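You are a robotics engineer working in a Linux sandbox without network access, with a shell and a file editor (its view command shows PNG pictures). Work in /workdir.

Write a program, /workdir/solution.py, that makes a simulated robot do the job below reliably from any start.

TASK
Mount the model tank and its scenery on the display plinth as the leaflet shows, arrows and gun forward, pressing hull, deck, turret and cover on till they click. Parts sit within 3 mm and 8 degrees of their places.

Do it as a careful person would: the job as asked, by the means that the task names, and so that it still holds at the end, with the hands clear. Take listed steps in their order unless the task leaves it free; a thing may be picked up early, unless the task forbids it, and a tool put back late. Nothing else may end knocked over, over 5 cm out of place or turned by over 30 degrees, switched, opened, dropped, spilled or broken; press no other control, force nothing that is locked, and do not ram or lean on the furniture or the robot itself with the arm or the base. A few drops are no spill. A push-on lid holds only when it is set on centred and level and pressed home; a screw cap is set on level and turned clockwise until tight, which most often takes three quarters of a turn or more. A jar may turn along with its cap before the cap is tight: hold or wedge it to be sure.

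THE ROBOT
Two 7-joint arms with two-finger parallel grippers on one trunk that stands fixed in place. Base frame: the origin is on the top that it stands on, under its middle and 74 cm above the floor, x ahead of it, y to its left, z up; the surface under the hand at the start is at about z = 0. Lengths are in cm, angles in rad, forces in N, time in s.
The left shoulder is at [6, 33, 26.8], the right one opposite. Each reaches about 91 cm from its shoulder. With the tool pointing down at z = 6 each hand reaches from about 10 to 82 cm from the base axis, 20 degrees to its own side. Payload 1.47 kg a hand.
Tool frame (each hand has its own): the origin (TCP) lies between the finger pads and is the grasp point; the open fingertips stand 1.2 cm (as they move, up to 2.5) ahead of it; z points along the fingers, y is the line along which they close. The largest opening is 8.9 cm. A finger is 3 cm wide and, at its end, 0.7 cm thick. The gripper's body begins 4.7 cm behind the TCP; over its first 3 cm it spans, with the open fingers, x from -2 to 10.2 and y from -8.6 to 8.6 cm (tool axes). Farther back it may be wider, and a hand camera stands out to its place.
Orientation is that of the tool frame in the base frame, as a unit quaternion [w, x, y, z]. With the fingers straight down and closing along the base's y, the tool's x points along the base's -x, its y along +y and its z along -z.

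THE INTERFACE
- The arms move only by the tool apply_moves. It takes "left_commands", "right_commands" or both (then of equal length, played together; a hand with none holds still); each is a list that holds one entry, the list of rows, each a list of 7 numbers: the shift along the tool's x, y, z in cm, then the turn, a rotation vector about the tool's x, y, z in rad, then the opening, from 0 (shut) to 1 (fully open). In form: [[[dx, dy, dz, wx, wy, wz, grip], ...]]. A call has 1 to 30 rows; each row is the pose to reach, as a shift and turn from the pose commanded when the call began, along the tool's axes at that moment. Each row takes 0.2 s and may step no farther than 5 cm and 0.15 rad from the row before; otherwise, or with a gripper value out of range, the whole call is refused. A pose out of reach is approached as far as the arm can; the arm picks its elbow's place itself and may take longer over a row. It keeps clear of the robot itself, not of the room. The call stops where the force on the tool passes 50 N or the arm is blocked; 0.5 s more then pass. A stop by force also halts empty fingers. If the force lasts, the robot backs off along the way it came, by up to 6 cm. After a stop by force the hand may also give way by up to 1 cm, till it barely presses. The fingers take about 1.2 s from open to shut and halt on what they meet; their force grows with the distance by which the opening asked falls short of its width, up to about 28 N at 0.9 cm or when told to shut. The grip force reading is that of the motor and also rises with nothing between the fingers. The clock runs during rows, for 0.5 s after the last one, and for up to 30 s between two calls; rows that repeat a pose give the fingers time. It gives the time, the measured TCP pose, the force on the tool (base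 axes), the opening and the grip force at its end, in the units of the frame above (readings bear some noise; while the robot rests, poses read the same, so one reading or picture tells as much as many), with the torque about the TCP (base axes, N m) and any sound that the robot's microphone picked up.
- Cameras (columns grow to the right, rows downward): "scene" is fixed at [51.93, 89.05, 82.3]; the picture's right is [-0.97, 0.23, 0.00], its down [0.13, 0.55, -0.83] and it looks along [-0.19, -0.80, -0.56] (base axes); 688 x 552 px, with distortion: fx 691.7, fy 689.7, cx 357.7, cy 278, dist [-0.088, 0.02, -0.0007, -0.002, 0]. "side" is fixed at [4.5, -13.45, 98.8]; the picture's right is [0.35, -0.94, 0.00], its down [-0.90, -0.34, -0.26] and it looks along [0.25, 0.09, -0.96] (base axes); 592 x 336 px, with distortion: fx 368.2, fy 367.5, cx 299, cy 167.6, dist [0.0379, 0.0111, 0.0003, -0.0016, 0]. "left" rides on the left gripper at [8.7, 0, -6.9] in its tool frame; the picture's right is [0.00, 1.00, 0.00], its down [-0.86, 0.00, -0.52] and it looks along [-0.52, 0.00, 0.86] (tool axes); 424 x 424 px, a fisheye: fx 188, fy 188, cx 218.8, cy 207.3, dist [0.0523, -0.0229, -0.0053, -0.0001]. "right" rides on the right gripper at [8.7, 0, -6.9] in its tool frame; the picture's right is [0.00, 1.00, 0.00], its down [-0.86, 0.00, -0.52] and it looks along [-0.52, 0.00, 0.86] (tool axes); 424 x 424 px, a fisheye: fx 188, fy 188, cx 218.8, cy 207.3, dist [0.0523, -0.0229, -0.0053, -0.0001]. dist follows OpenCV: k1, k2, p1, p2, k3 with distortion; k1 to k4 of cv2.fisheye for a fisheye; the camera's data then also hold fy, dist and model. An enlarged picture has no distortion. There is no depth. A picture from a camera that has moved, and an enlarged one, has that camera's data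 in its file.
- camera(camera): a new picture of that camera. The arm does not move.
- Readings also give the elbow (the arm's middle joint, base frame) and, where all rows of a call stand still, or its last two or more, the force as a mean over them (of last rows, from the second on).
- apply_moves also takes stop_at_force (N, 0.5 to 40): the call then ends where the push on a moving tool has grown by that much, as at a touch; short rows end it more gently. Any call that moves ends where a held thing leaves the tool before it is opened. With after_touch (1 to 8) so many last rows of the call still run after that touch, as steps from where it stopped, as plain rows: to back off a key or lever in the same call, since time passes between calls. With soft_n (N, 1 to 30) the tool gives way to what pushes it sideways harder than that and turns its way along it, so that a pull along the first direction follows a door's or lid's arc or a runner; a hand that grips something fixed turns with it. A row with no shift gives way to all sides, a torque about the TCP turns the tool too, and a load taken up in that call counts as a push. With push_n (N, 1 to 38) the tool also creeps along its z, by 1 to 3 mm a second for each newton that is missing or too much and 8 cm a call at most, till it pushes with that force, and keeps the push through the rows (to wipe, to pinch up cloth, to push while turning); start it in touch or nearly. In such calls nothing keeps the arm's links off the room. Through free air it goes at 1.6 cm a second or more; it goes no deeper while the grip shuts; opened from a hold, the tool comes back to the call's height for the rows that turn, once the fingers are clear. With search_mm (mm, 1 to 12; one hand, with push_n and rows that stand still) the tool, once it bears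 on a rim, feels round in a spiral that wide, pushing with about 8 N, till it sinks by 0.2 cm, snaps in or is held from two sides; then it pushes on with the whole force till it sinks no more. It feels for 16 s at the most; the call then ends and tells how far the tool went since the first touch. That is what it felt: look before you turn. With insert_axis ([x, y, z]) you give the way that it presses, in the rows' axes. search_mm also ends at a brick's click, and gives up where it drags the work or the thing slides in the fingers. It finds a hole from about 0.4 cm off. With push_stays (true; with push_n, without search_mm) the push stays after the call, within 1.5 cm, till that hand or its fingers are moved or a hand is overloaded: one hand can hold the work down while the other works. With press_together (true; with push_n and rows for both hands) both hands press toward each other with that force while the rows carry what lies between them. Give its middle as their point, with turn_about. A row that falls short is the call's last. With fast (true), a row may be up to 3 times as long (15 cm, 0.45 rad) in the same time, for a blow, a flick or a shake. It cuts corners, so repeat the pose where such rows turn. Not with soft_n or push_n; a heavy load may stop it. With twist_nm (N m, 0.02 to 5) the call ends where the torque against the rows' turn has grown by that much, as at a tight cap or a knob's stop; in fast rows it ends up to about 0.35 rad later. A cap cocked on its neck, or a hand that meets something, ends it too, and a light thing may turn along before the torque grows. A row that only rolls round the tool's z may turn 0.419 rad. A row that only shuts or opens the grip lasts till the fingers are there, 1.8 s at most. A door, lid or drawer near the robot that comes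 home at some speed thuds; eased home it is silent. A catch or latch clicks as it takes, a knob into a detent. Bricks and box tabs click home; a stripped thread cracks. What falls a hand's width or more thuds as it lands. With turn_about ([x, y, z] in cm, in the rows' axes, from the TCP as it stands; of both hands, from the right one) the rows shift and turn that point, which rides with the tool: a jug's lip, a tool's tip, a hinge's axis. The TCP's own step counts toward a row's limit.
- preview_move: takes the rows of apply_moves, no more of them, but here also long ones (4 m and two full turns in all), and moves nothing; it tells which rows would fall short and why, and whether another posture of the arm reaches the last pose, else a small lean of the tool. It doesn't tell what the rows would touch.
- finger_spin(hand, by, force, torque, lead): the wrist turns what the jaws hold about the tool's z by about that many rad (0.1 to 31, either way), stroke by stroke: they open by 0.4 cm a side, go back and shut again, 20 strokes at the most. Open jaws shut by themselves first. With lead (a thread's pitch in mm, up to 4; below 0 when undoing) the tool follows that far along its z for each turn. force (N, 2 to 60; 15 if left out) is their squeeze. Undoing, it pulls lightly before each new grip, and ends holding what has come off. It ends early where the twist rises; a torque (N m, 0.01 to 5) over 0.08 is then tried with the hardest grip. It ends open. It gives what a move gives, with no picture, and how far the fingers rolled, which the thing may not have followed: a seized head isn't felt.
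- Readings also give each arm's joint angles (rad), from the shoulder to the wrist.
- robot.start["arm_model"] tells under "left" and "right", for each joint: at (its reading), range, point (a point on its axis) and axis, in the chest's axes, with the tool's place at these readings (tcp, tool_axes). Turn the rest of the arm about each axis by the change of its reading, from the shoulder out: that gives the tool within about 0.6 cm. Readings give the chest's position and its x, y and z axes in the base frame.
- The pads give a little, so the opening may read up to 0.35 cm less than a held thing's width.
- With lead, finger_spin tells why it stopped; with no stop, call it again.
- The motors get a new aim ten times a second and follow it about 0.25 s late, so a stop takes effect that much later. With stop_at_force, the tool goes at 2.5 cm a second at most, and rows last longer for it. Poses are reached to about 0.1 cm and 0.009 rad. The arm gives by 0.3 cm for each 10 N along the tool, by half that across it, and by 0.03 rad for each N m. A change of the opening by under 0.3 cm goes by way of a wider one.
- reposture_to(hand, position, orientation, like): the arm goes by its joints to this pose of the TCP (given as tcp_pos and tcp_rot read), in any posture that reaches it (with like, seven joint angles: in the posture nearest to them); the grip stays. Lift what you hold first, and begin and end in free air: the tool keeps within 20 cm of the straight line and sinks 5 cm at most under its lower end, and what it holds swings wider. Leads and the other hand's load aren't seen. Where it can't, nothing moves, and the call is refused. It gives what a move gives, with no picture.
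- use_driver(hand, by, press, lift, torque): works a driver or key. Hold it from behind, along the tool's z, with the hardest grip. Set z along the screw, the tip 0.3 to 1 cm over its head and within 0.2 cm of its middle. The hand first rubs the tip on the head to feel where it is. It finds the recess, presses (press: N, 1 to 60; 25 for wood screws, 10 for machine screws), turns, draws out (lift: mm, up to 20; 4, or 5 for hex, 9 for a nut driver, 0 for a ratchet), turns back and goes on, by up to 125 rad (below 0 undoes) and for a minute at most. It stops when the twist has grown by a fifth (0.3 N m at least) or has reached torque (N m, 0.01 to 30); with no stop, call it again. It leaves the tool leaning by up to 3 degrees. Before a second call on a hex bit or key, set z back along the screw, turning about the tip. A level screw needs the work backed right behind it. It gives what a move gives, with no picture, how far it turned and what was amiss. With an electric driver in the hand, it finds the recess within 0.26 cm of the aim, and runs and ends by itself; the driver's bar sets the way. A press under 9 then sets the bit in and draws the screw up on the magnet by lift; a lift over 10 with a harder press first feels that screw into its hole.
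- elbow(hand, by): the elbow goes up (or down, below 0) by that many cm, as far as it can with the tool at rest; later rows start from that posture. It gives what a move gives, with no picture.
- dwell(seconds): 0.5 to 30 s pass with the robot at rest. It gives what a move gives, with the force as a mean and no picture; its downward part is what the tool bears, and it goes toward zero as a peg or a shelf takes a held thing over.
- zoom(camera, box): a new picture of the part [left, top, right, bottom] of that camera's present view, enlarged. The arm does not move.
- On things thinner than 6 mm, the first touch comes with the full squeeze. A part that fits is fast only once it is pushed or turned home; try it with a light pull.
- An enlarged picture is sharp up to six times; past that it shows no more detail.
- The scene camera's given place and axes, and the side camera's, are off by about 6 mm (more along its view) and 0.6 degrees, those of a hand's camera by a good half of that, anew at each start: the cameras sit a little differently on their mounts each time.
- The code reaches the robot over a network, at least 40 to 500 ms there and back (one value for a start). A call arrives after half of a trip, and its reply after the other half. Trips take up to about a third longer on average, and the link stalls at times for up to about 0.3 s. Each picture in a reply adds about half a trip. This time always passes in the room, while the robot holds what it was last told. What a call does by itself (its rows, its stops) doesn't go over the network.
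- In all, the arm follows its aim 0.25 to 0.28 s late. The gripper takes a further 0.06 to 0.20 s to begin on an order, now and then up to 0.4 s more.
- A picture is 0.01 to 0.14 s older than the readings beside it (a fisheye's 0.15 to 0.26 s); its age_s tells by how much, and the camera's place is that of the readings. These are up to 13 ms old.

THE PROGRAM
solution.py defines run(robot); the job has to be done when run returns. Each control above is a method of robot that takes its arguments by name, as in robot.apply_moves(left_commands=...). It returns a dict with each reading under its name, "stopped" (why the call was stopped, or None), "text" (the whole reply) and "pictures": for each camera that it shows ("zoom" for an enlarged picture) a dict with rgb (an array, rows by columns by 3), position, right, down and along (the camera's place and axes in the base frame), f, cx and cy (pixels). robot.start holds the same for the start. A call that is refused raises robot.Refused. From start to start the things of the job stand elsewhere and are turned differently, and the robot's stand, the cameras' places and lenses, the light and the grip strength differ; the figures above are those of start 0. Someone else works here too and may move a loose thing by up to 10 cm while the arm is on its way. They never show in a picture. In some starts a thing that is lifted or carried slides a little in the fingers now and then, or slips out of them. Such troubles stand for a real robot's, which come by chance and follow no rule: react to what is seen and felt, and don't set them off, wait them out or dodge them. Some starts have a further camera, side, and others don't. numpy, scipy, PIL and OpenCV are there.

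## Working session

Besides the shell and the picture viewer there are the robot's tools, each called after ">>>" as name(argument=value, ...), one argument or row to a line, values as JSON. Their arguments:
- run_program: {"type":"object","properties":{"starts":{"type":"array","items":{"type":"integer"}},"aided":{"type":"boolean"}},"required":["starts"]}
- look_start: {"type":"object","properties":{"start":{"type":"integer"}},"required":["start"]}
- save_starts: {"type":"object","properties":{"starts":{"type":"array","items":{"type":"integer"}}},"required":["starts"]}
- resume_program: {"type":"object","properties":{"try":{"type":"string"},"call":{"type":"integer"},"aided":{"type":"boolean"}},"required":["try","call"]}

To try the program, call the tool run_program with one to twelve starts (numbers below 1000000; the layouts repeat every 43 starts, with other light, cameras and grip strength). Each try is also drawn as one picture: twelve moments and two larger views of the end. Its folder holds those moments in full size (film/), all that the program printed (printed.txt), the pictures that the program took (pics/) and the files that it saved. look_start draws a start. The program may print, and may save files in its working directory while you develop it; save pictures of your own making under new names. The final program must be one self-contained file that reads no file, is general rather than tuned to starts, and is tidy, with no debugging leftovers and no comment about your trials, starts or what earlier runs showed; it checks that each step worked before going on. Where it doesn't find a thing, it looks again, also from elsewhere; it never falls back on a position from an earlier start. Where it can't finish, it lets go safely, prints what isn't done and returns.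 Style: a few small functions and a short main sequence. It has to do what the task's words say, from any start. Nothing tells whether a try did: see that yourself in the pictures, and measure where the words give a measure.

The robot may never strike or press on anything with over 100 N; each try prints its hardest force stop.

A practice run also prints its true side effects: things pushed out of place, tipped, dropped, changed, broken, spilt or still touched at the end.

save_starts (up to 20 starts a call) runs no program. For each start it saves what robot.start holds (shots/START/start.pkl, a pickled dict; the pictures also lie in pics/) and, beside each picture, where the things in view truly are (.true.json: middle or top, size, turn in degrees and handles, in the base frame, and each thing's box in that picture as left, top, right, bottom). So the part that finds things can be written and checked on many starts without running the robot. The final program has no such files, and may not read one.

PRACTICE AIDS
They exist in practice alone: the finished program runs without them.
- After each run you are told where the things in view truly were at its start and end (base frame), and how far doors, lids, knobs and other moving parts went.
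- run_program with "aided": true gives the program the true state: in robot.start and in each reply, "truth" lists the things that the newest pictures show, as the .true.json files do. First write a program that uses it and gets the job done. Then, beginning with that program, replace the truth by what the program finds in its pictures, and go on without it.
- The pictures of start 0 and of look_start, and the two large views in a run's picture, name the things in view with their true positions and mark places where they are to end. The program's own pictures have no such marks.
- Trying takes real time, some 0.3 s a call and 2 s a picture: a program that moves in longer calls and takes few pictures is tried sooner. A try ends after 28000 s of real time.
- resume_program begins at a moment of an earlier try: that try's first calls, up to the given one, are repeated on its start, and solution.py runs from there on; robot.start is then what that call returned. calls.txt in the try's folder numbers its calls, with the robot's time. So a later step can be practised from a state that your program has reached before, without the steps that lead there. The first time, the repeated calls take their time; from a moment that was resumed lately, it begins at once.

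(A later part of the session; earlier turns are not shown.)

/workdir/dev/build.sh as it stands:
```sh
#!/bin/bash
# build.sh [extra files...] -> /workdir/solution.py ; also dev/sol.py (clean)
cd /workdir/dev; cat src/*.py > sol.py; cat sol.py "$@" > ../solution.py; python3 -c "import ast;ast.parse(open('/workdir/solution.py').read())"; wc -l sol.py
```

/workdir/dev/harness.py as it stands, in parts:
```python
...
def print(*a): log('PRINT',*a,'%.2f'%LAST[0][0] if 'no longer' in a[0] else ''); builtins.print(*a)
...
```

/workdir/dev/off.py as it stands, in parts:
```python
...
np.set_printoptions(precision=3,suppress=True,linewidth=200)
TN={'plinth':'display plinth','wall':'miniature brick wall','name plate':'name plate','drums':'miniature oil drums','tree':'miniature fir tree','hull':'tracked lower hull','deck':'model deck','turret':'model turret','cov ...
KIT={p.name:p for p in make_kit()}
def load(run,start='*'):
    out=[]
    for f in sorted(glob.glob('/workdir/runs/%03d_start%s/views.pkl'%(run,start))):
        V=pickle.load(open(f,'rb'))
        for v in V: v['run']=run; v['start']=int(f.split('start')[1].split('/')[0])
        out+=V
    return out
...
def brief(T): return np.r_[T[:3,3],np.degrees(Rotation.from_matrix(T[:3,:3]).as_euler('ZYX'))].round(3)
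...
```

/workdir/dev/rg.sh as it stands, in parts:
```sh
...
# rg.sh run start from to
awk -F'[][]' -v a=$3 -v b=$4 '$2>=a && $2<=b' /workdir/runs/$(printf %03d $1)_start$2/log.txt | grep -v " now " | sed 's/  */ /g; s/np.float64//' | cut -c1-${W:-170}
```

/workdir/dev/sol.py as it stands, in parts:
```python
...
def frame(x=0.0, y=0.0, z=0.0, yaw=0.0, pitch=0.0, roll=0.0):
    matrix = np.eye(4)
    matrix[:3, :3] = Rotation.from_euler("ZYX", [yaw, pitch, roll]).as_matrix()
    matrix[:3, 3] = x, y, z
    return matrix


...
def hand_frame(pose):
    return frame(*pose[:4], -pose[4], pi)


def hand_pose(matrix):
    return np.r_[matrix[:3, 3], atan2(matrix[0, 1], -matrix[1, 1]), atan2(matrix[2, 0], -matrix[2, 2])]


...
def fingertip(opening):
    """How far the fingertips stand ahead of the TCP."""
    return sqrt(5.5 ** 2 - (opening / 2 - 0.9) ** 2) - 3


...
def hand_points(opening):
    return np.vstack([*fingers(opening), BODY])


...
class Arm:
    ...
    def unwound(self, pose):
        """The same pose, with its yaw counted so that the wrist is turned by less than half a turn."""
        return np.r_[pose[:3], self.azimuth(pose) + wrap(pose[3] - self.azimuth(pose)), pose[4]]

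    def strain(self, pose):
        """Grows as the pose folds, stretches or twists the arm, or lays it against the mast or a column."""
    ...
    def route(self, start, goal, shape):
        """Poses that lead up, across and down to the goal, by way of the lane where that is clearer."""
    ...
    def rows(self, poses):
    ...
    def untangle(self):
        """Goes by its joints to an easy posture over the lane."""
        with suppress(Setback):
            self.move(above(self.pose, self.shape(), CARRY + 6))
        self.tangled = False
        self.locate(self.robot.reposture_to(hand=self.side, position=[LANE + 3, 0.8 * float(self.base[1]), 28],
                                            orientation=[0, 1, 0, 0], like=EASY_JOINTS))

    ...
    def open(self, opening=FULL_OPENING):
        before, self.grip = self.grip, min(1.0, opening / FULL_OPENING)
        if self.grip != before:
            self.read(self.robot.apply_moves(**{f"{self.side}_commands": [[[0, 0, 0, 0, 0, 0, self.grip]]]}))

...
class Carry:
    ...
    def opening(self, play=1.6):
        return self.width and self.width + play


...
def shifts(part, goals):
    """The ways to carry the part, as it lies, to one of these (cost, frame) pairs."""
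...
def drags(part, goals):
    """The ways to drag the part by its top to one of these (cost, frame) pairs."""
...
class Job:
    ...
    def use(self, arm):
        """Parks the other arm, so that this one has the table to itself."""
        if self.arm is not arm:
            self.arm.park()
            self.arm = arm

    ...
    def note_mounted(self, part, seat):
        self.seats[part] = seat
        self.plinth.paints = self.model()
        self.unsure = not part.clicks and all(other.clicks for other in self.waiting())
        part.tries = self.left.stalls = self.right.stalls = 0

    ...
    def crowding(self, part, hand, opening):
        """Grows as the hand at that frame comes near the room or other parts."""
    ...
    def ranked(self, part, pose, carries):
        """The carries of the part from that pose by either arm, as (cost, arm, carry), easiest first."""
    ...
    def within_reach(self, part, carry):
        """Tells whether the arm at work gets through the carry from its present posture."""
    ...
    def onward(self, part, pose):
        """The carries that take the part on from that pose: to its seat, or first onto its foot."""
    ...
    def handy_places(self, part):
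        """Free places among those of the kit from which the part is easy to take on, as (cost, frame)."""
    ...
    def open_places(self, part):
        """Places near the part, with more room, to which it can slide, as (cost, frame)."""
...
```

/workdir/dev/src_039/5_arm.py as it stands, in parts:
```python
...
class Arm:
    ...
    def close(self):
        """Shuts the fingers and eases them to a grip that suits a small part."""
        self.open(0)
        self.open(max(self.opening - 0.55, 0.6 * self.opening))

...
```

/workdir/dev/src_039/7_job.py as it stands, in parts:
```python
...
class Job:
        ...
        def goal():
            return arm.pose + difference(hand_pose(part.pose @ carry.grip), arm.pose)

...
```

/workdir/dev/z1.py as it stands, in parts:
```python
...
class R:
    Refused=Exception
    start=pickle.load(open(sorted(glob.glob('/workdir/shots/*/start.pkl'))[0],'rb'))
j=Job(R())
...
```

```bash
cd /workdir/dev; cat > z2.py <<'E'
from off import *
import glob
class R:
    Refused=Exception
    start=pickle.load(open(sorted(glob.glob('/workdir/shots/*/start.pkl'))[0],'rb'))
j=Job(R()); K={p.name:p for p in j.kit}
def put(n,x,y,a):
    K[n].pose=frame(x,y,0,np.radians(a))@frame({'hull':.08,'turret':2.9}.get(n,0)); K[n].known=True; K[n].lost=False; j.places.append(K[n].pose[:2,3])
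for r in [('plinth',27.2,-30.2,-136),('wall',54.3,-64.5,-58),('name plate',24.5,-42.6,156),('tree',45.7,-41.6,0),('drums',39.9,-44.5,0),('hull',11.5,-46.6,29),('deck',38.6,-59.6,-166),('turret',9.5,-63.5,9),('cover',34,-11.6,-163)]: put(*r)
for p in j.parts[:4]: j.note_mounted(p,frame(*p.seat))
p=K['hull']; p.pose=frame(9.5,-38.7,0,np.radians(18))
def show(name,cs,n=6):
    print(name)
    for cost,arm,c in j.ranked(p,p.pose,cs)[:n]:
        e=p.pose@c.grip,c.goal@c.grip
        print('  %.1f own %.1f'%(cost,c.cost),arm.side,hand_pose(e[0]).round(2),hand_pose(e[1]).round(2),'crowd %.1f strain %.1f'%(j.crowding(p,e[0],c.opening()),arm.strain(arm.unwound(hand_pose(e[0])))))
show('direct',j.onward(p,p.pose)); show('shift',shifts(p,j.handy_places(p))); show('drag',drags(p,j.open_places(p)),20)
print([(round(c,1),brief(g)[:2]) for c,g in j.open_places(p)])
E
python3 z2.py | sed 's/np.float64//g'
```

```text
direct
  73.6 own 4.4 right [  9.5  -38.7    3.37  -2.83   0.73] [ 26.59 -30.79   5.17   0.77   0.73] crowd 16.9 strain 31.2
  93.3 own 3.4 right [  9.5  -38.7    3.41  -2.83   0.56] [ 26.59 -30.79   5.21   0.77   0.56] crowd 17.7 strain 53.2
  103.3 own 3.1 right [  9.5  -38.7    3.41   0.31  -0.52] [ 26.59 -30.79   5.21  -2.37  -0.52] crowd 26.1 strain 55.9
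  110.8 own 4.4 right [  9.5  -38.7    3.37   0.31   0.73] [ 26.59 -30.79   5.17  -2.37   0.73] crowd 19.6 strain 82.0
  119.1 own 2.3 right [  9.5  -38.7    3.37   0.31  -0.38] [ 26.59 -30.79   5.17  -2.37  -0.38] crowd 19.0 strain 84.8
  119.8 own 2.3 right [  9.5  -38.7    3.37  -2.83   0.38] [ 26.59 -30.79   5.17   0.77   0.38] crowd 18.4 strain 86.3
shift
  54.4 own 5.4 right [  9.5  -38.7    3.37  -2.83   0.73] [ 18.43 -52.82   3.37   3.14   0.73] crowd 16.9 strain 31.2
  55.9 own 5.5 right [  9.5  -38.7    3.37  -2.83   0.73] [ 25.08 -53.08   3.37   1.57   0.73] crowd 16.9 strain 31.2
  60.6 own 5.4 right [  9.5  -38.7    3.37  -2.83   0.73] [ 32.9  -44.9    3.37   3.14   0.73] crowd 16.9 strain 31.2
  61.0 own 5.4 right [  9.5  -38.7    3.37  -2.83   0.73] [ 32.2  -43.55   3.37   2.36   0.73] crowd 16.9 strain 31.2
  61.4 own 5.4 right [  9.5  -38.7    3.37  -2.83   0.73] [ 32.2  -43.55   3.37   3.14   0.73] crowd 16.9 strain 31.2
  61.5 own 5.4 right [  9.5  -38.7    3.37  -2.83   0.73] [ 32.9  -44.9    3.37   2.36   0.73] crowd 16.9 strain 31.2
drag
  39.2 own 22.0 right [ 12.58 -38.21   4.61   1.57   0.73] [ 16.82 -42.45   4.61   1.57   0.73] crowd 7.0 strain 6.3
  40.1 own 24.3 right [ 12.58 -38.21   4.61   1.57   0.73] [ 18.13 -40.5    4.61   1.57   0.73] crowd 7.0 strain 6.3
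  40.8 own 21.7 right [ 12.58 -38.21   4.61   1.57   0.73] [ 14.88 -43.75   4.61   1.57   0.73] crowd 7.0 strain 6.3
  42.5 own 21.7 right [ 13.09 -37.7    4.61   3.14   0.73] [ 15.39 -43.24   4.61   3.14   0.73] crowd 7.3 strain 9.2
  42.9 own 23.1 right [ 13.09 -37.7    4.61   3.14   0.73] [ 13.09 -43.7    4.61   3.14   0.73] crowd 7.3 strain 9.2
  44.4 own 22.0 right [ 13.09 -37.7    4.61   3.14   0.73] [ 17.33 -41.94   4.61   3.14   0.73] crowd 7.3 strain 9.2
  44.5 own 23.1 right [ 12.58 -38.21   4.61   1.57   0.73] [ 12.58 -44.21   4.61   1.57   0.73] crowd 7.0 strain 6.3
  44.8 own 21.7 right [ 12.94 -37.34   4.61  -2.36   0.73] [ 15.24 -42.88   4.61  -2.36   0.73] crowd 9.6 strain 13.1
  45.0 own 21.0 right [ 12.24 -37.36   4.61  -0.79  -0.38] [ 14.54 -42.9    4.61  -0.79  -0.38] crowd 6.8 strain 17.1
  45.1 own 25.7 right [ 13.09 -37.7    4.61   3.14   0.73] [ 10.79 -43.24   4.61   3.14   0.73] crowd 7.3 strain 9.2
  45.3 own 21.3 right [ 12.24 -37.36   4.61  -0.79  -0.38] [ 16.48 -41.6    4.61  -0.79  -0.38] crowd 6.8 strain 17.1
  45.3 own 22.0 right [ 12.94 -37.34   4.61  -2.36   0.73] [ 17.18 -41.58   4.61  -2.36   0.73] crowd 9.6 strain 13.1
  46.0 own 20.2 right [ 10.01 -38.7    4.61   3.14   0.73] [ 10.01 -44.7    4.61   3.14   0.73] crowd 10.8 strain 13.2
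  46.3 own 19.6 right [ 10.01 -38.7    4.61   3.14   0.73] [ 12.3  -44.24   4.61   3.14   0.73] crowd 10.8 strain 13.2
  46.4 own 22.4 right [ 12.24 -37.36   4.61  -0.79  -0.38] [ 12.24 -43.36   4.61  -0.79  -0.38] crowd 6.8 strain 17.1
  47.4 own 22.0 left [ 12.94 -37.34   4.61  -2.36   0.73] [ 17.18 -41.58   4.61  -2.36   0.73] crowd 9.6 strain 12.0
  47.6 own 23.6 right [ 12.24 -37.36   4.61  -0.79  -0.38] [ 17.78 -39.65   4.61  -0.79  -0.38] crowd 6.8 strain 17.1
  47.6 own 22.0 right [  6.06 -40.06   4.61   0.79   0.73] [  8.35 -45.6    4.61   0.79   0.73] crowd 11.3 strain 10.8
  47.7 own 24.3 left [ 12.94 -37.34   4.61  -2.36   0.73] [ 18.48 -39.64   4.61  -2.36   0.73] crowd 9.6 strain 12.0
  48.1 own 24.3 right [ 12.94 -37.34   4.61  -2.36   0.73] [ 18.48 -39.64   4.61  -2.36   0.73] crowd 9.6 strain 13.1
[((12.1), array([ 11.796, -44.243])), ((12.8), array([  9.5, -44.7])), ((13.2), array([ 13.743, -42.943])), ((14.7), array([  7.204, -44.243])), ((16.0), array([ 15.043, -40.996]))]
```

```bash
cd /workdir/dev; cat > z3.py <<'E'


def run(robot):
    j=Job(robot); K={p.name:p for p in j.kit}
    def put(n,x,y,a):
        K[n].pose=frame(x,y,0,np.radians(a))@frame({'hull':.08,'turret':2.9}.get(n,0)); K[n].known=True; K[n].lost=False; j.places.append(K[n].pose[:2,3])
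    for r in [('plinth',27.2,-30.2,-136),('wall',54.3,-64.5,-58),('name plate',24.5,-42.6,156),('tree',45.7,-41.6,0),('drums',39.9,-44.5,0),('hull',11.5,-46.6,29),('deck',38.6,-59.6,-166),('turret',9.5,-63.5,9),('cover',34,-11.6,-163)]: put(*r)
    np.set_printoptions(precision=2,suppress=True)
    out=open('log.txt','w')
    j.use(j.right); j.right.untangle(); j.right.open(0)
    texts=[]
    class P:
        Refused=robot.Refused
        def preview_move(s,**k):
            o=robot.preview_move(**k); texts.append((len(list(k.values())[0][0]),o['text'])); return o
    j.right.robot=P()
    for n,x,y,a in [('hull',9.5,-38.7,18),('hull',13,-33,90),('hull',8,-26.3,-16),('drums',13.5,-35,0),('wall',14,-28,30),('deck',15,-30,100)]:
        p=K[n]; old=p.pose; p.pose=frame(x,y,0,np.radians(a)); seen=set(); print('==',n,x,y,a,file=out); k=0; good=0
        for cost,arm,c in j.ranked(p,p.pose,drags(p,j.open_places(p))):
            if arm is j.right and id(c.grip) not in seen:
                seen.add(id(c.grip)); ok=j.within_reach(p,c); k+=1; good+=ok
                print('%.1f own %.1f'%(cost,c.cost),hand_pose(p.pose@c.grip),ok or (texts[-1][0],texts[-1][1][28:130].replace('\n',' ')),file=out)
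                if k>=14 or good>=3: break
        p.pose=old
    out.close()
E
./build.sh z3.py
```

```text
1353 sol.py
```

>>> run_program(
  starts=[15],
  aided=true,
)

```text
start 15: the program ran to its end; ended at 32 s after 89 calls; force stops 0; side effects: none; picture: runs/096_start15/film.png
truly, at the start (base frame, cm): display plinth middle [27.2, -30.2, 1.2], turned -136.0 degrees; miniature brick wall middle [54.3, -64.5, 1.2], turned -58.0 degrees; name plate middle [24.5, -42.6, 1.0], turned 156.0 degrees; miniature fir tree middle [45.7, -41.6, 2.1], turned 162.0 degrees; miniature oil drums middle [39.9, -44.5, 0.9], turned -159.0 degrees; tracked lower hull middle [11.5, -46.6, 0.9], turned 29.0 degrees; model deck middle [38.7, -59.6, 0.5], turned -166.0 degrees; model turret middle [9.5, -63.5, 0.7], turned 9.0 degrees; clear display cover middle [34.0, -11.6, 2.9], turned -163.0 degrees; toy tank carton middle [67.0, -0.9, 15.0], turned -92.0 degrees; turret roof middle [36.5, 15.1, 0.8], turned -84.0 degrees; commander figure middle [45.0, 16.0, 1.7], turned -90.0 degrees; toy turret middle [27.0, 15.1, 1.0], turned -95.0 degrees; toy tank carton middle [67.0, -0.5, 5.0], turned -89.0 degrees
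truly, at the end (base frame, cm): display plinth middle [27.2, -30.2, 1.2], turned -136.0 degrees; miniature brick wall middle [54.3, -64.5, 1.2], turned -58.0 degrees; name plate middle [24.5, -42.6, 1.0], turned 156.0 degrees; miniature fir tree middle [45.7, -41.6, 2.1], turned 162.0 degrees; miniature oil drums middle [39.9, -44.5, 0.9], turned -159.0 degrees; tracked lower hull middle [11.5, -46.6, 0.9], turned 29.0 degrees; model deck middle [38.7, -59.6, 0.5], turned -166.0 degrees; model turret middle [9.5, -63.5, 0.7], turned 9.0 degrees; clear display cover middle [34.0, -11.6, 2.9], turned -163.0 degrees; display case leaflet middle [62.5, -36.9, 13.3], turned -89.0 degrees; toy tank carton middle [67.0, -0.9, 15.0], turned -92.0 degrees; toy tank leaflet middle [63.9, 35.5, 13.3], turned -90.0 degrees
```

```bash
cd /workdir; cut -c1-170 runs/096*/log.txt
```

```text
== hull 9.5 -38.7 18
39.7 own 22.5 [ 12.58 -38.21   4.61   1.57   0.73] (12, " row 7, 8, 9, 10, 11, 12 (row 7: the arm would meet the robot's body; short by 3.2 cm and 0.14 rad; an")
42.5 own 21.7 [ 13.09 -37.7    4.61   3.14   0.73] (12, " row 7, 8, 9, 10, 11 (row 7: the arm would meet the robot's body; short by 0.8 cm and 0.07 rad; anothe")
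44.8 own 21.7 [ 12.94 -37.34   4.61  -2.36   0.73] (12, " row 7, 8, 9, 10, 11, 12 (row 7: the arm would meet the robot's body; short by 2.1 cm and 0.14 rad; no")
45.0 own 21.0 [ 12.24 -37.36   4.61  -0.79  -0.38] (12, " row 7, 8, 9, 10, 11, 12 (row 7: the arm would meet the robot's body; short by 1.4 cm and 0.035 rad; a")
46.0 own 20.2 [ 10.01 -38.7    4.61   3.14   0.73] (12, " row 7, 8, 9, 10, 11, 12 (row 7: the arm would meet the robot's body; short by 3.4 cm and 0.262 rad; a")
47.6 own 22.0 [  6.06 -40.06   4.61   0.79   0.73] (12, " row 7, 8, 9, 10, 11, 12 (row 7: the arm would meet the robot's body; short by 11.3 cm and 0.157 rad; ")
49.0 own 23.2 [  6.78 -40.06   4.61   2.36   0.73] (12, " row 7, 8, 9, 10, 11, 12 (row 7: the arm would meet the robot's body; short by 3.0 cm and 0.192 rad; a")
50.2 own 21.1 [  9.5  -39.21   4.61   1.57   0.73] (12, " row 7, 8, 9, 10, 11 (row 7: the arm would meet the robot's body; short by 2.9 cm and 0.087 rad; anoth")
52.4 own 21.0 [ 12.1  -37.7    4.61   0.    -0.38] (12, " row 7, 8, 9, 10, 11, 12 (row 7: the arm would meet the robot's body; short by 1.6 cm and 0.017 rad; a")
52.9 own 20.2 [  9.86 -39.06   4.61   2.36   0.73] (12, " row 7, 8, 9, 10, 11, 12 (row 7: the arm would meet the robot's body; short by 1.4 cm and 0.087 rad; a")
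55.7 own 23.1 [ 12.94 -38.06   4.61   2.36   0.73] (12, " row 8, 9, 10, 11, 12 (row 8: the arm would meet the robot's body; short by 13.3 cm and 0.0 rad; anoth")
57.7 own 19.6 [  9.14 -39.06   4.61   0.79   0.73] (12, " row 7, 8, 9, 10, 11, 12 (row 7: the arm would meet the robot's body; short by 9.1 cm and 0.157 rad; a")
59.8 own 24.3 [  6.42 -40.21   4.61   1.57   0.73] (12, " row 7, 8, 9, 10, 11, 12 (row 7: the arm would meet the robot's body; short by 5.1 cm and 0.122 rad; a")
66.4 own 21.0 [ 12.58 -37.22   4.61  -1.57  -0.38] (12, " row 7, 8, 9, 10, 11 (row 7: the arm would meet the robot's body; short by 4.1 cm and 0.175 rad; anoth")
== hull 13 -33 90
40.1 own 22.3 [ 13.36 -35.88   4.61  -2.36   0.73] (12, " row 7, 8, 9, 10, 11, 12 (row 7: the arm would meet the robot's body; short by 1.0 cm and 0.07 rad; no")
42.2 own 25.6 [ 13.   -29.25   4.61  -1.57   0.73] (12, " row 7, 8, 9, 10, 11, 12 (row 7: the arm would meet the robot's body; short by 1.0 cm and 0.052 rad; a")
42.3 own 25.0 [ 13.   -36.75   4.61   1.57   0.73] (12, " row 7, 8, 9, 10 (row 7: the arm would meet the robot's body; short by 4.1 cm and 0.192 rad; another p")
44.1 own 25.3 [ 13.36 -30.12   4.61   2.36   0.73] (12, " row 7, 8, 9, 10, 11 (row 7: the arm would meet the robot's body; short by 2.0 cm and 0.14 rad; anothe")
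45.4 own 21.8 [ 13.36 -32.64   4.61  -2.36   0.73] (12, " row 7, 8, 9, 10, 11, 12 (row 7: the arm would meet the robot's body; short by 1.1 cm and 0.122 rad; n")
47.2 own 22.3 [ 13.51 -36.24   4.61   3.14   0.73] (12, " row 8, 9, 10, 11, 12 (row 8: the arm would meet the robot's body; short by 13.5 cm and 0.0 rad; anoth")
47.2 own 23.7 [ 13.36 -33.36   4.61   2.36   0.73] (12, " row 7, 8, 9, 10, 11, 12 (row 7: the arm would meet the robot's body; short by 1.5 cm and 0.105 rad; a")
52.7 own 26.5 [ 13.36 -29.4    4.61  -2.36   0.73] (12, " row 8, 9, 10, 11, 12 (row 8: the arm would meet the robot's body; short by 13.6 cm and 0.0 rad; anoth")
53.1 own 26.8 [ 13.36 -36.6    4.61   2.36   0.73] (12, " row 8, 9, 10, 11, 12 (row 8: the arm would meet the robot's body; short by 13.6 cm and 0.0 rad; anoth")
54.1 own 25.3 [ 13.51 -29.76   4.61   3.14   0.73] (12, " row 8, 9, 10, 11, 12 (row 8: the arm would meet the robot's body; short by 13.5 cm and 0.0 rad; anoth")
54.5 own 21.6 [ 12.66 -35.9    4.61  -0.79  -0.38] (12, " row 7, 8, 9, 10, 11, 12 (row 7: the arm would meet the robot's body; short by 1.5 cm and 0.035 rad; a")
55.9 own 21.8 [ 13.51 -33.     4.61   3.14   0.73] (12, " row 7, 8, 9, 10, 11, 12 (row 7: the arm would meet the robot's body; short by 0.7 cm and 0.052 rad; a")
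56.3 own 21.6 [ 12.52 -36.24   4.61   0.    -0.38] (12, " row 7, 8, 9, 10, 11, 12 (row 7: the arm would meet the robot's body; short by 1.6 cm and 0.017 rad; a")
57.5 own 24.6 [ 12.66 -30.1    4.61   0.79  -0.38] (12, " row 7, 8, 9, 10, 11, 12 (row 7: the arm would meet the robot's body; short by 1.2 cm and 0.052 rad; a")
== hull 8 -26.3 -16
39.1 own 21.0 [  5.24 -25.05   4.61  -2.36   0.73] (12, " row 7, 8, 9, 10, 11, 12 (row 7: the arm would meet the robot's body; short by 1.8 cm and 0.105 rad; a")
39.7 own 21.9 [ 11.62 -27.19   4.61   3.14   0.73] (12, " row 7, 8, 9, 10, 11, 12 (row 7: the arm would meet the robot's body; short by 0.8 cm and 0.122 rad; a")
44.4 own 22.3 [ 11.12 -26.68   4.61  -1.57   0.73] (12, " row 7, 8, 9, 10, 11, 12 (row 7: the arm would meet the robot's body; short by 1.0 cm and 0.035 rad; a")
46.5 own 20.0 [  8.36 -25.94   4.61  -2.36   0.73] (12, " row 7, 8, 9, 10, 11, 12 (row 7: the arm would meet the robot's body; short by 1.7 cm and 0.105 rad; a")
47.1 own 21.0 [  4.53 -25.05   4.61  -0.79   0.73] (12, " row 7, 8, 9, 10, 11, 12 (row 7: the arm would meet the robot's body; short by 12.0 cm and 0.157 rad; ")
48.4 own 19.0 [  8.51 -26.3    4.61   3.14   0.73] (12, " row 7, 8, 9, 10, 11, 12 (row 7: the arm would meet the robot's body; short by 5.3 cm and 0.419 rad; a")
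49.9 own 20.9 [  7.64 -25.94   4.61  -0.79   0.73] (12, " row 7, 8, 9, 10, 11, 12 (row 7: the arm would meet the robot's body; short by 9.4 cm and 0.14 rad; an")
50.5 own 20.8 [  4.38 -25.41   4.61  -0.     0.73] (12, " row 6, 7, 8, 9, 10, 11, 12 (row 6: the arm would meet the robot's body; short by 0.6 cm and 0.0 rad; ")
50.7 own 21.2 [ 10.77 -27.53   4.61   0.79  -0.38] (12, " row 7, 8, 9, 10, 11, 12 (row 7: the arm would meet the robot's body; short by 1.4 cm and 0.052 rad; a")
52.1 own 20.9 [  8.   -25.79   4.61  -1.57   0.73] (12, " row 7, 8, 9, 10, 11, 12 (row 7: the arm would meet the robot's body; short by 2.8 cm and 0.105 rad; a")
52.8 own 20.1 [  4.88 -25.89   4.61   1.57  -0.38] (12, " row 7, 8, 9, 10, 11 (row 7: the arm would meet the robot's body; short by 7.3 cm and 0.14 rad; anothe")
54.1 own 23.5 [ 11.47 -26.83   4.61  -2.36   0.73] (12, " row 7, 8, 9, 10, 11, 12 (row 7: the arm would meet the robot's body; short by 1.6 cm and 0.192 rad; a")
58.4 own 22.3 [ 10.76 -26.83   4.61  -0.79   0.73] (12, " row 7, 8, 9, 10, 11, 12 (row 7: the arm would meet the robot's body; short by 6.7 cm and 0.105 rad; a")
60.1 own 20.1 [  5.23 -25.75   4.61   2.36  -0.38] (12, " row 7, 8, 9, 10, 11, 12 (row 7: the arm would meet the robot's body; short by 9.4 cm and 0.279 rad; a")
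== drums 13.5 -35 0
23.2 own 10.6 [ 14.52 -34.64   4.53  -2.36   0.73] (12, " row 8, 9, 10, 11 (row 8: the arm would meet the robot's body; short by 11.4 cm and 0.0 rad; another p")
25.7 own 9.7 [ 13.86 -34.64   4.53  -2.36   0.73] (12, " row 7, 8, 9, 10, 11 (row 7: the arm would meet the robot's body; short by 1.0 cm and 0.07 rad; anothe")
28.4 own 10.6 [ 14.16 -35.51   4.53   1.57   0.73] (12, " row 7, 8, 9, 10, 11 (row 7: the arm would meet the robot's body; short by 2.9 cm and 0.14 rad; anothe")
29.4 own 9.9 [ 13.68 -35.     4.53   0.    -0.38] (12, " row 7, 8, 9, 10, 11, 12 (row 7: the arm would meet the robot's body; short by 0.8 cm and 0.017 rad; a")
31.3 own 11.6 [ 14.52 -35.36   4.53   2.36   0.73] (12, " row 8, 9, 10, 11, 12 (row 8: the arm would meet the robot's body; short by 12.7 cm and 0.0 rad; anoth")
32.7 own 10.8 [ 13.86 -35.36   4.53   2.36   0.73] (12, " row 8, 9, 10, 11, 12 (row 8: the arm would meet the robot's body; short by 13.4 cm and 0.0 rad; no cl")
33.2 own 9.7 [ 13.5  -35.51   4.53   1.57   0.73] (12, " row 7, 8, 9, 10, 11 (row 7: the arm would meet the robot's body; short by 4.0 cm and 0.192 rad; anoth")
33.9 own 9.9 [ 13.82 -34.66   4.53  -0.79  -0.38] (12, " row 7, 8, 9, 10, 11 (row 7: the arm would meet the robot's body; short by 0.7 cm and 0.035 rad; anoth")
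35.0 own 13.4 [ 13.2  -34.64   4.53  -2.36   0.73] (12, " row 7, 8, 9, 10, 11 (row 7: the arm would meet the robot's body; short by 2.0 cm and 0.14 rad; anothe")
37.7 own 10.6 [ 14.67 -35.     4.53   3.14   0.73] (12, " row 8, 9, 10, 11, 12 (row 8: the arm would meet the robot's body; short by 12.5 cm and 0.0 rad; anoth")
38.5 own 11.3 [ 14.01 -35.     4.53   3.14   0.73] (12, " row 8, 9, 10, 11, 12 (row 8: the arm would meet the robot's body; short by 13.5 cm and 0.0 rad; anoth")
39.3 own 14.4 [ 13.2  -35.36   4.53   2.36   0.73] (12, " row 7, 8, 9, 10, 11, 12 (row 7: the arm would meet the robot's body; short by 1.6 cm and 0.105 rad; a")
39.5 own 9.0 [ 13.02 -35.     4.53   0.    -0.38] (12, " row 7, 8, 9, 10, 11, 12 (row 7: the arm would meet the robot's body; short by 1.5 cm and 0.035 rad; a")
43.3 own 14.4 [ 13.35 -35.     4.53   3.14   0.73] (12, " row 7, 8, 9, 10, 11, 12 (row 7: the arm would meet the robot's body; short by 0.6 cm and 0.052 rad; a")
== wall 14 -28 30
7.7 own 6.8 [ 14.69 -27.75   5.08   0.79  -0.38] (12, " row 8, 9, 10, 11 (row 8: the arm would meet the robot's body; short by 0.7 cm and 0.0 rad; another po")
8.5 own 6.8 [ 14.55 -27.41   5.08   0.    -0.38] (12, " row 8, 9, 10 (row 8: the arm would meet the robot's body; short by 0.4 cm and 0.0 rad; another postur")
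12.6 own 7.5 [ 15.39 -27.77   5.08   2.36   0.73] (12, " row 8, 9, 10 (row 8: the arm would meet the robot's body; short by 3.2 cm and 0.0 rad; another postur")
13.3 own 7.5 [ 15.03 -26.9    5.08  -1.57   0.73] True
13.4 own 6.5 [ 13.66 -28.34   5.08   0.79  -0.38] (12, " row 8, 9, 10, 11, 12 (row 8: the arm would meet the robot's body; short by 10.2 cm and 0.0 rad; anoth")
16.6 own 6.5 [ 13.52 -28.     5.08   0.    -0.38] (12, " row 8, 9, 10 (row 8: the arm would meet the robot's body; short by 8.8 cm and 0.0 rad; another postur")
16.7 own 7.2 [ 14.   -27.49   5.08  -1.57   0.73] (12, " row 8, 9, 10 (row 8: the arm would meet the robot's body; short by 6.3 cm and 0.0 rad; another postur")
16.8 own 7.2 [ 14.36 -28.36   5.08   2.36   0.73] (12, " row 7, 8, 9, 10, 11, 12 (row 7: the arm would meet the robot's body; short by 0.9 cm and 0.07 rad; an")
17.3 own 6.8 [ 15.03 -27.89   5.08   1.57  -0.38] (12, " row 9, 10 (row 9: the arm would meet the robot's body; short by 0.3 cm and 0.0 rad; another posture o")
22.0 own 8.9 [ 15.54 -27.41   5.08   3.14   0.73] True
24.7 own 8.8 [ 14.51 -28.     5.08   3.14   0.73] (12, " row 9, 10, 11 (row 9: the arm would meet the robot's body; short by 5.4 cm and 0.0 rad; another postu")
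25.7 own 11.4 [ 12.97 -28.09   5.08  -1.57   0.73] (12, " row 8, 9, 10, 11 (row 8: the arm would meet the robot's body; short by 11.9 cm and 0.0 rad; another p")
28.4 own 7.5 [ 14.67 -27.05   5.08  -0.79   0.73] (12, " row 7, 8, 9, 10, 11 (row 7: the arm would meet the robot's body; short by 2.9 cm and 0.105 rad; anoth")
28.6 own 6.8 [ 14.69 -27.07   5.08  -0.79  -0.38] (12, " row 7, 8, 9, 10, 11 (row 7: the arm would meet the robot's body; short by 0.5 cm and 0.017 rad; anoth")
== deck 15 -30 100
20.0 own 18.5 [ 14.1  -27.14   3.81   0.79  -0.38] (12, " row 8, 9, 10, 11 (row 8: the arm would meet the robot's body; short by 0.7 cm and 0.0 rad; another po")
21.1 own 18.5 [ 13.95 -26.8    3.81   0.    -0.38] (12, " row 9, 10 (row 9: the arm would meet the robot's body; short by 6.7 cm and 0.0 rad; another posture o")
25.2 own 17.9 [ 14.52 -30.     3.81   0.    -0.38] (12, " row 8, 9, 10, 11, 12 (row 8: the arm would meet the robot's body; short by 10.0 cm and 0.0 rad; anoth")
25.2 own 19.2 [ 14.8  -27.16   3.81   2.36   0.73] (12, " row 8, 9, 10, 11, 12 (row 8: the arm would meet the robot's body; short by 7.7 cm and 0.0 rad; anothe")
25.6 own 18.6 [ 15.36 -30.36   3.81   2.36   0.73] (12, " row 8, 9, 10, 11 (row 8: the arm would meet the robot's body; short by 1.0 cm and 0.0 rad; another po")
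26.9 own 17.9 [ 14.66 -30.34   3.81   0.79  -0.38] (12, " row 8, 9, 10, 11, 12 (row 8: the arm would meet the robot's body; short by 10.3 cm and 0.0 rad; anoth")
27.1 own 21.9 [ 15.08 -33.2    3.81   0.    -0.38] (12, " row 8, 9, 10, 11, 12 (row 8: the arm would meet the robot's body; short by 9.3 cm and 0.0 rad; anothe")
28.0 own 18.5 [ 14.44 -27.28   3.81   1.57  -0.38] (12, " row 9, 10 (row 9: the arm would meet the robot's body; short by 1.5 cm and 0.0 rad; another posture o")
28.8 own 19.7 [ 15.   -29.49   3.81  -1.57   0.73] (12, " row 8, 9, 10 (row 8: the arm would meet the robot's body; short by 7.5 cm and 0.0 rad; another postur")
28.9 own 19.2 [ 14.44 -26.29   3.81  -1.57   0.73] True
31.1 own 19.2 [ 14.94 -26.8    3.81   3.14   0.73] True
34.3 own 22.6 [ 15.92 -33.56   3.81   2.36   0.73] (12, " row 8, 9, 10, 11, 12 (row 8: the arm would meet the robot's body; short by 0.6 cm and 0.0 rad; anothe")
35.5 own 22.4 [ 15.22 -32.86   3.81  -0.79  -0.38] (12, " row 8, 9, 10, 11, 12 (row 8: the arm would meet the robot's body; short by 7.8 cm and 0.0 rad; anothe")
36.1 own 21.9 [ 15.22 -33.54   3.81   0.79  -0.38] (12, " row 8, 9, 10, 11, 12 (row 8: the arm would meet the robot's body; short by 10.0 cm and 0.0 rad; anoth")
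```

```bash
cd /workdir/dev; cat > z3.py <<'E'


def run(robot):
    import re
    j=Job(robot)
    out=open('log.txt','w')
    j.use(j.right); arm=j.right; arm.untangle(); arm.open(0)
    def least(arm,az,off,tilt,z):
        c=np.array([6,-33.]); d=np.array([cos(az),sin(az)]); yaw=az+pi*(tilt>0)+off
        def P(r,z): return arm.unwound(hand_pose(hand_frame((*(c+r*d),z,yaw,tilt))@frame(1.5*np.sign(tilt),0,-fingertip(0))))
        way=arm.route(arm.pose,P(20,9),hand_points(0)); rs=np.arange(16,4,-.5)[:20]
        t=robot.preview_move(**arm.rows([*way,P(20,z),*[P(r,z) for r in rs]]))['text']
        if 'every row' in t: return '<%.1f'%rs[-1]
        k=int(re.search(r'\(row (\d+)',t).group(1))-10
        return ('%.1f'%rs[k-1] if k>0 else 'r%d'%(k+10))+('' if 'body' in t[:200] else '*')
    for z in 1.8,8:
      for az in -1.3,-.65,0,.8:
        print('az',az,'z',z,file=out)
        for tilt in -.52,.45,.73,.98,1.12:
            print('  tilt %5.2f'%tilt,*['%6s'%least(arm,az,off,tilt,z) for off in (-.8,-.4,0,.4,.8)],file=out)
    out.close()
E
./build.sh z3.py
```

```text
1353 sol.py
```

>>> run_program(
  starts=[15],
  aided=true,
)

```text
start 15: the program ran to its end; ended at 43 s after 205 calls; force stops 0; side effects: none; picture: runs/097_start15/film.png
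truly, at the start (base frame, cm): display plinth middle [27.2, -30.2, 1.2], turned -136.0 degrees; miniature brick wall middle [54.3, -64.5, 1.2], turned -58.0 degrees; name plate middle [24.5, -42.6, 1.0], turned 156.0 degrees; miniature fir tree middle [45.7, -41.6, 2.1], turned 162.0 degrees; miniature oil drums middle [39.9, -44.5, 0.9], turned -159.0 degrees; tracked lower hull middle [11.5, -46.6, 0.9], turned 29.0 degrees; model deck middle [38.7, -59.6, 0.5], turned -166.0 degrees; model turret middle [9.5, -63.5, 0.7], turned 9.0 degrees; clear display cover middle [34.0, -11.6, 2.9], turned -163.0 degrees; toy tank carton middle [67.0, -0.9, 15.0], turned -92.0 degrees; turret roof middle [36.5, 15.1, 0.8], turned -84.0 degrees; commander figure middle [45.0, 16.0, 1.7], turned -90.0 degrees; toy turret middle [27.0, 15.1, 1.0], turned -95.0 degrees; toy tank carton middle [67.0, -0.5, 5.0], turned -89.0 degrees
truly, at the end (base frame, cm): display plinth middle [27.2, -30.2, 1.2], turned -136.0 degrees; miniature brick wall middle [54.3, -64.5, 1.2], turned -58.0 degrees; name plate middle [24.5, -42.6, 1.0], turned 156.0 degrees; miniature fir tree middle [45.7, -41.6, 2.1], turned 162.0 degrees; miniature oil drums middle [39.9, -44.5, 0.9], turned -159.0 degrees; tracked lower hull middle [11.5, -46.6, 0.9], turned 29.0 degrees; model deck middle [38.7, -59.6, 0.5], turned -166.0 degrees; model turret middle [9.5, -63.5, 0.7], turned 9.0 degrees; clear display cover middle [34.0, -11.6, 2.9], turned -163.0 degrees; display case leaflet middle [62.5, -36.9, 13.3], turned -89.0 degrees; toy tank carton middle [67.0, -0.9, 15.0], turned -92.0 degrees; toy tank leaflet middle [63.9, 35.5, 13.3], turned -90.0 degrees
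```

```bash
cd /workdir; cut -c1-170 runs/097*/log.txt
```

```text
az -1.3 z 1.8
  tilt -0.52    9.5    9.5    9.5    9.5    9.5
  tilt  0.45   11.5   13.0   13.0   12.5  10.5*
  tilt  0.73    9.5    9.5    9.5    9.5    9.0
  tilt  0.98    8.5    9.0    8.5    9.0    8.5
  tilt  1.12    8.5    8.5    8.5    8.5    8.0
az -0.65 z 1.8
  tilt -0.52   10.0   10.5   10.5   10.5   10.0
  tilt  0.45   11.5   13.5   13.5   13.5   11.0
  tilt  0.73   10.0   10.5   10.5   10.0   10.5
  tilt  0.98    9.5   10.0    9.5    9.5    9.5
  tilt  1.12    9.5    9.5    9.5    9.5    9.0
az 0 z 1.8
  tilt -0.52   10.5   11.0   11.0   11.0   10.5
  tilt  0.45   11.0   13.5   14.0   13.5   11.5
  tilt  0.73   10.5   10.5   10.5   10.5   11.0
  tilt  0.98   10.0   10.0   10.0   10.0   10.0
  tilt  1.12    9.5   10.0    9.5   10.0    9.5
az 0.8 z 1.8
  tilt -0.52   10.0   10.5   10.5   10.5   10.0
  tilt  0.45   10.5   12.5   13.0   13.0   11.0
  tilt  0.73    9.5   10.0   10.0   10.5   10.0
  tilt  0.98    9.0    9.5    9.5    9.5    9.5
  tilt  1.12    9.0    9.0    9.0    9.0    9.0
az -1.3 z 8
  tilt -0.52    9.0    9.5    9.5    9.5    9.0
  tilt  0.45   11.0   12.5   12.5   13.0   11.0
  tilt  0.73    9.5    9.5   11.0    9.0    9.0
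  tilt  0.98    8.5    8.5    8.5    8.5    8.0
  tilt  1.12    8.0    8.0    8.0    8.0    8.0
az -0.65 z 8
  tilt -0.52    9.5   10.0   10.0   10.0    9.5
  tilt  0.45   11.0   12.5   13.5   12.5   11.0
  tilt  0.73    9.5    9.5   11.0   10.0    9.0
  tilt  0.98    9.0    9.0   11.0    9.0    8.5
  tilt  1.12    8.5    8.5    8.5    9.0    8.5
az 0 z 8
  tilt -0.52    9.5   10.0   10.0   10.0    9.5
  tilt  0.45   10.5   12.5   13.0   12.5   10.5
  tilt  0.73    9.5    9.5   11.0    9.5    9.5
  tilt  0.98    9.0    9.0   11.0    9.0    9.0
  tilt  1.12    9.0    9.0    8.5    9.0    9.5
az 0.8 z 8
  tilt -0.52    9.0    9.5    9.5    9.5    9.5
  tilt  0.45   10.5   12.5   13.0   13.0   10.5
  tilt  0.73    9.0    9.5   11.0    9.0    9.0
  tilt  0.98    8.5    8.5   11.0    8.5    8.5
  tilt  1.12    8.5    8.5    8.5    8.5    8.5
```

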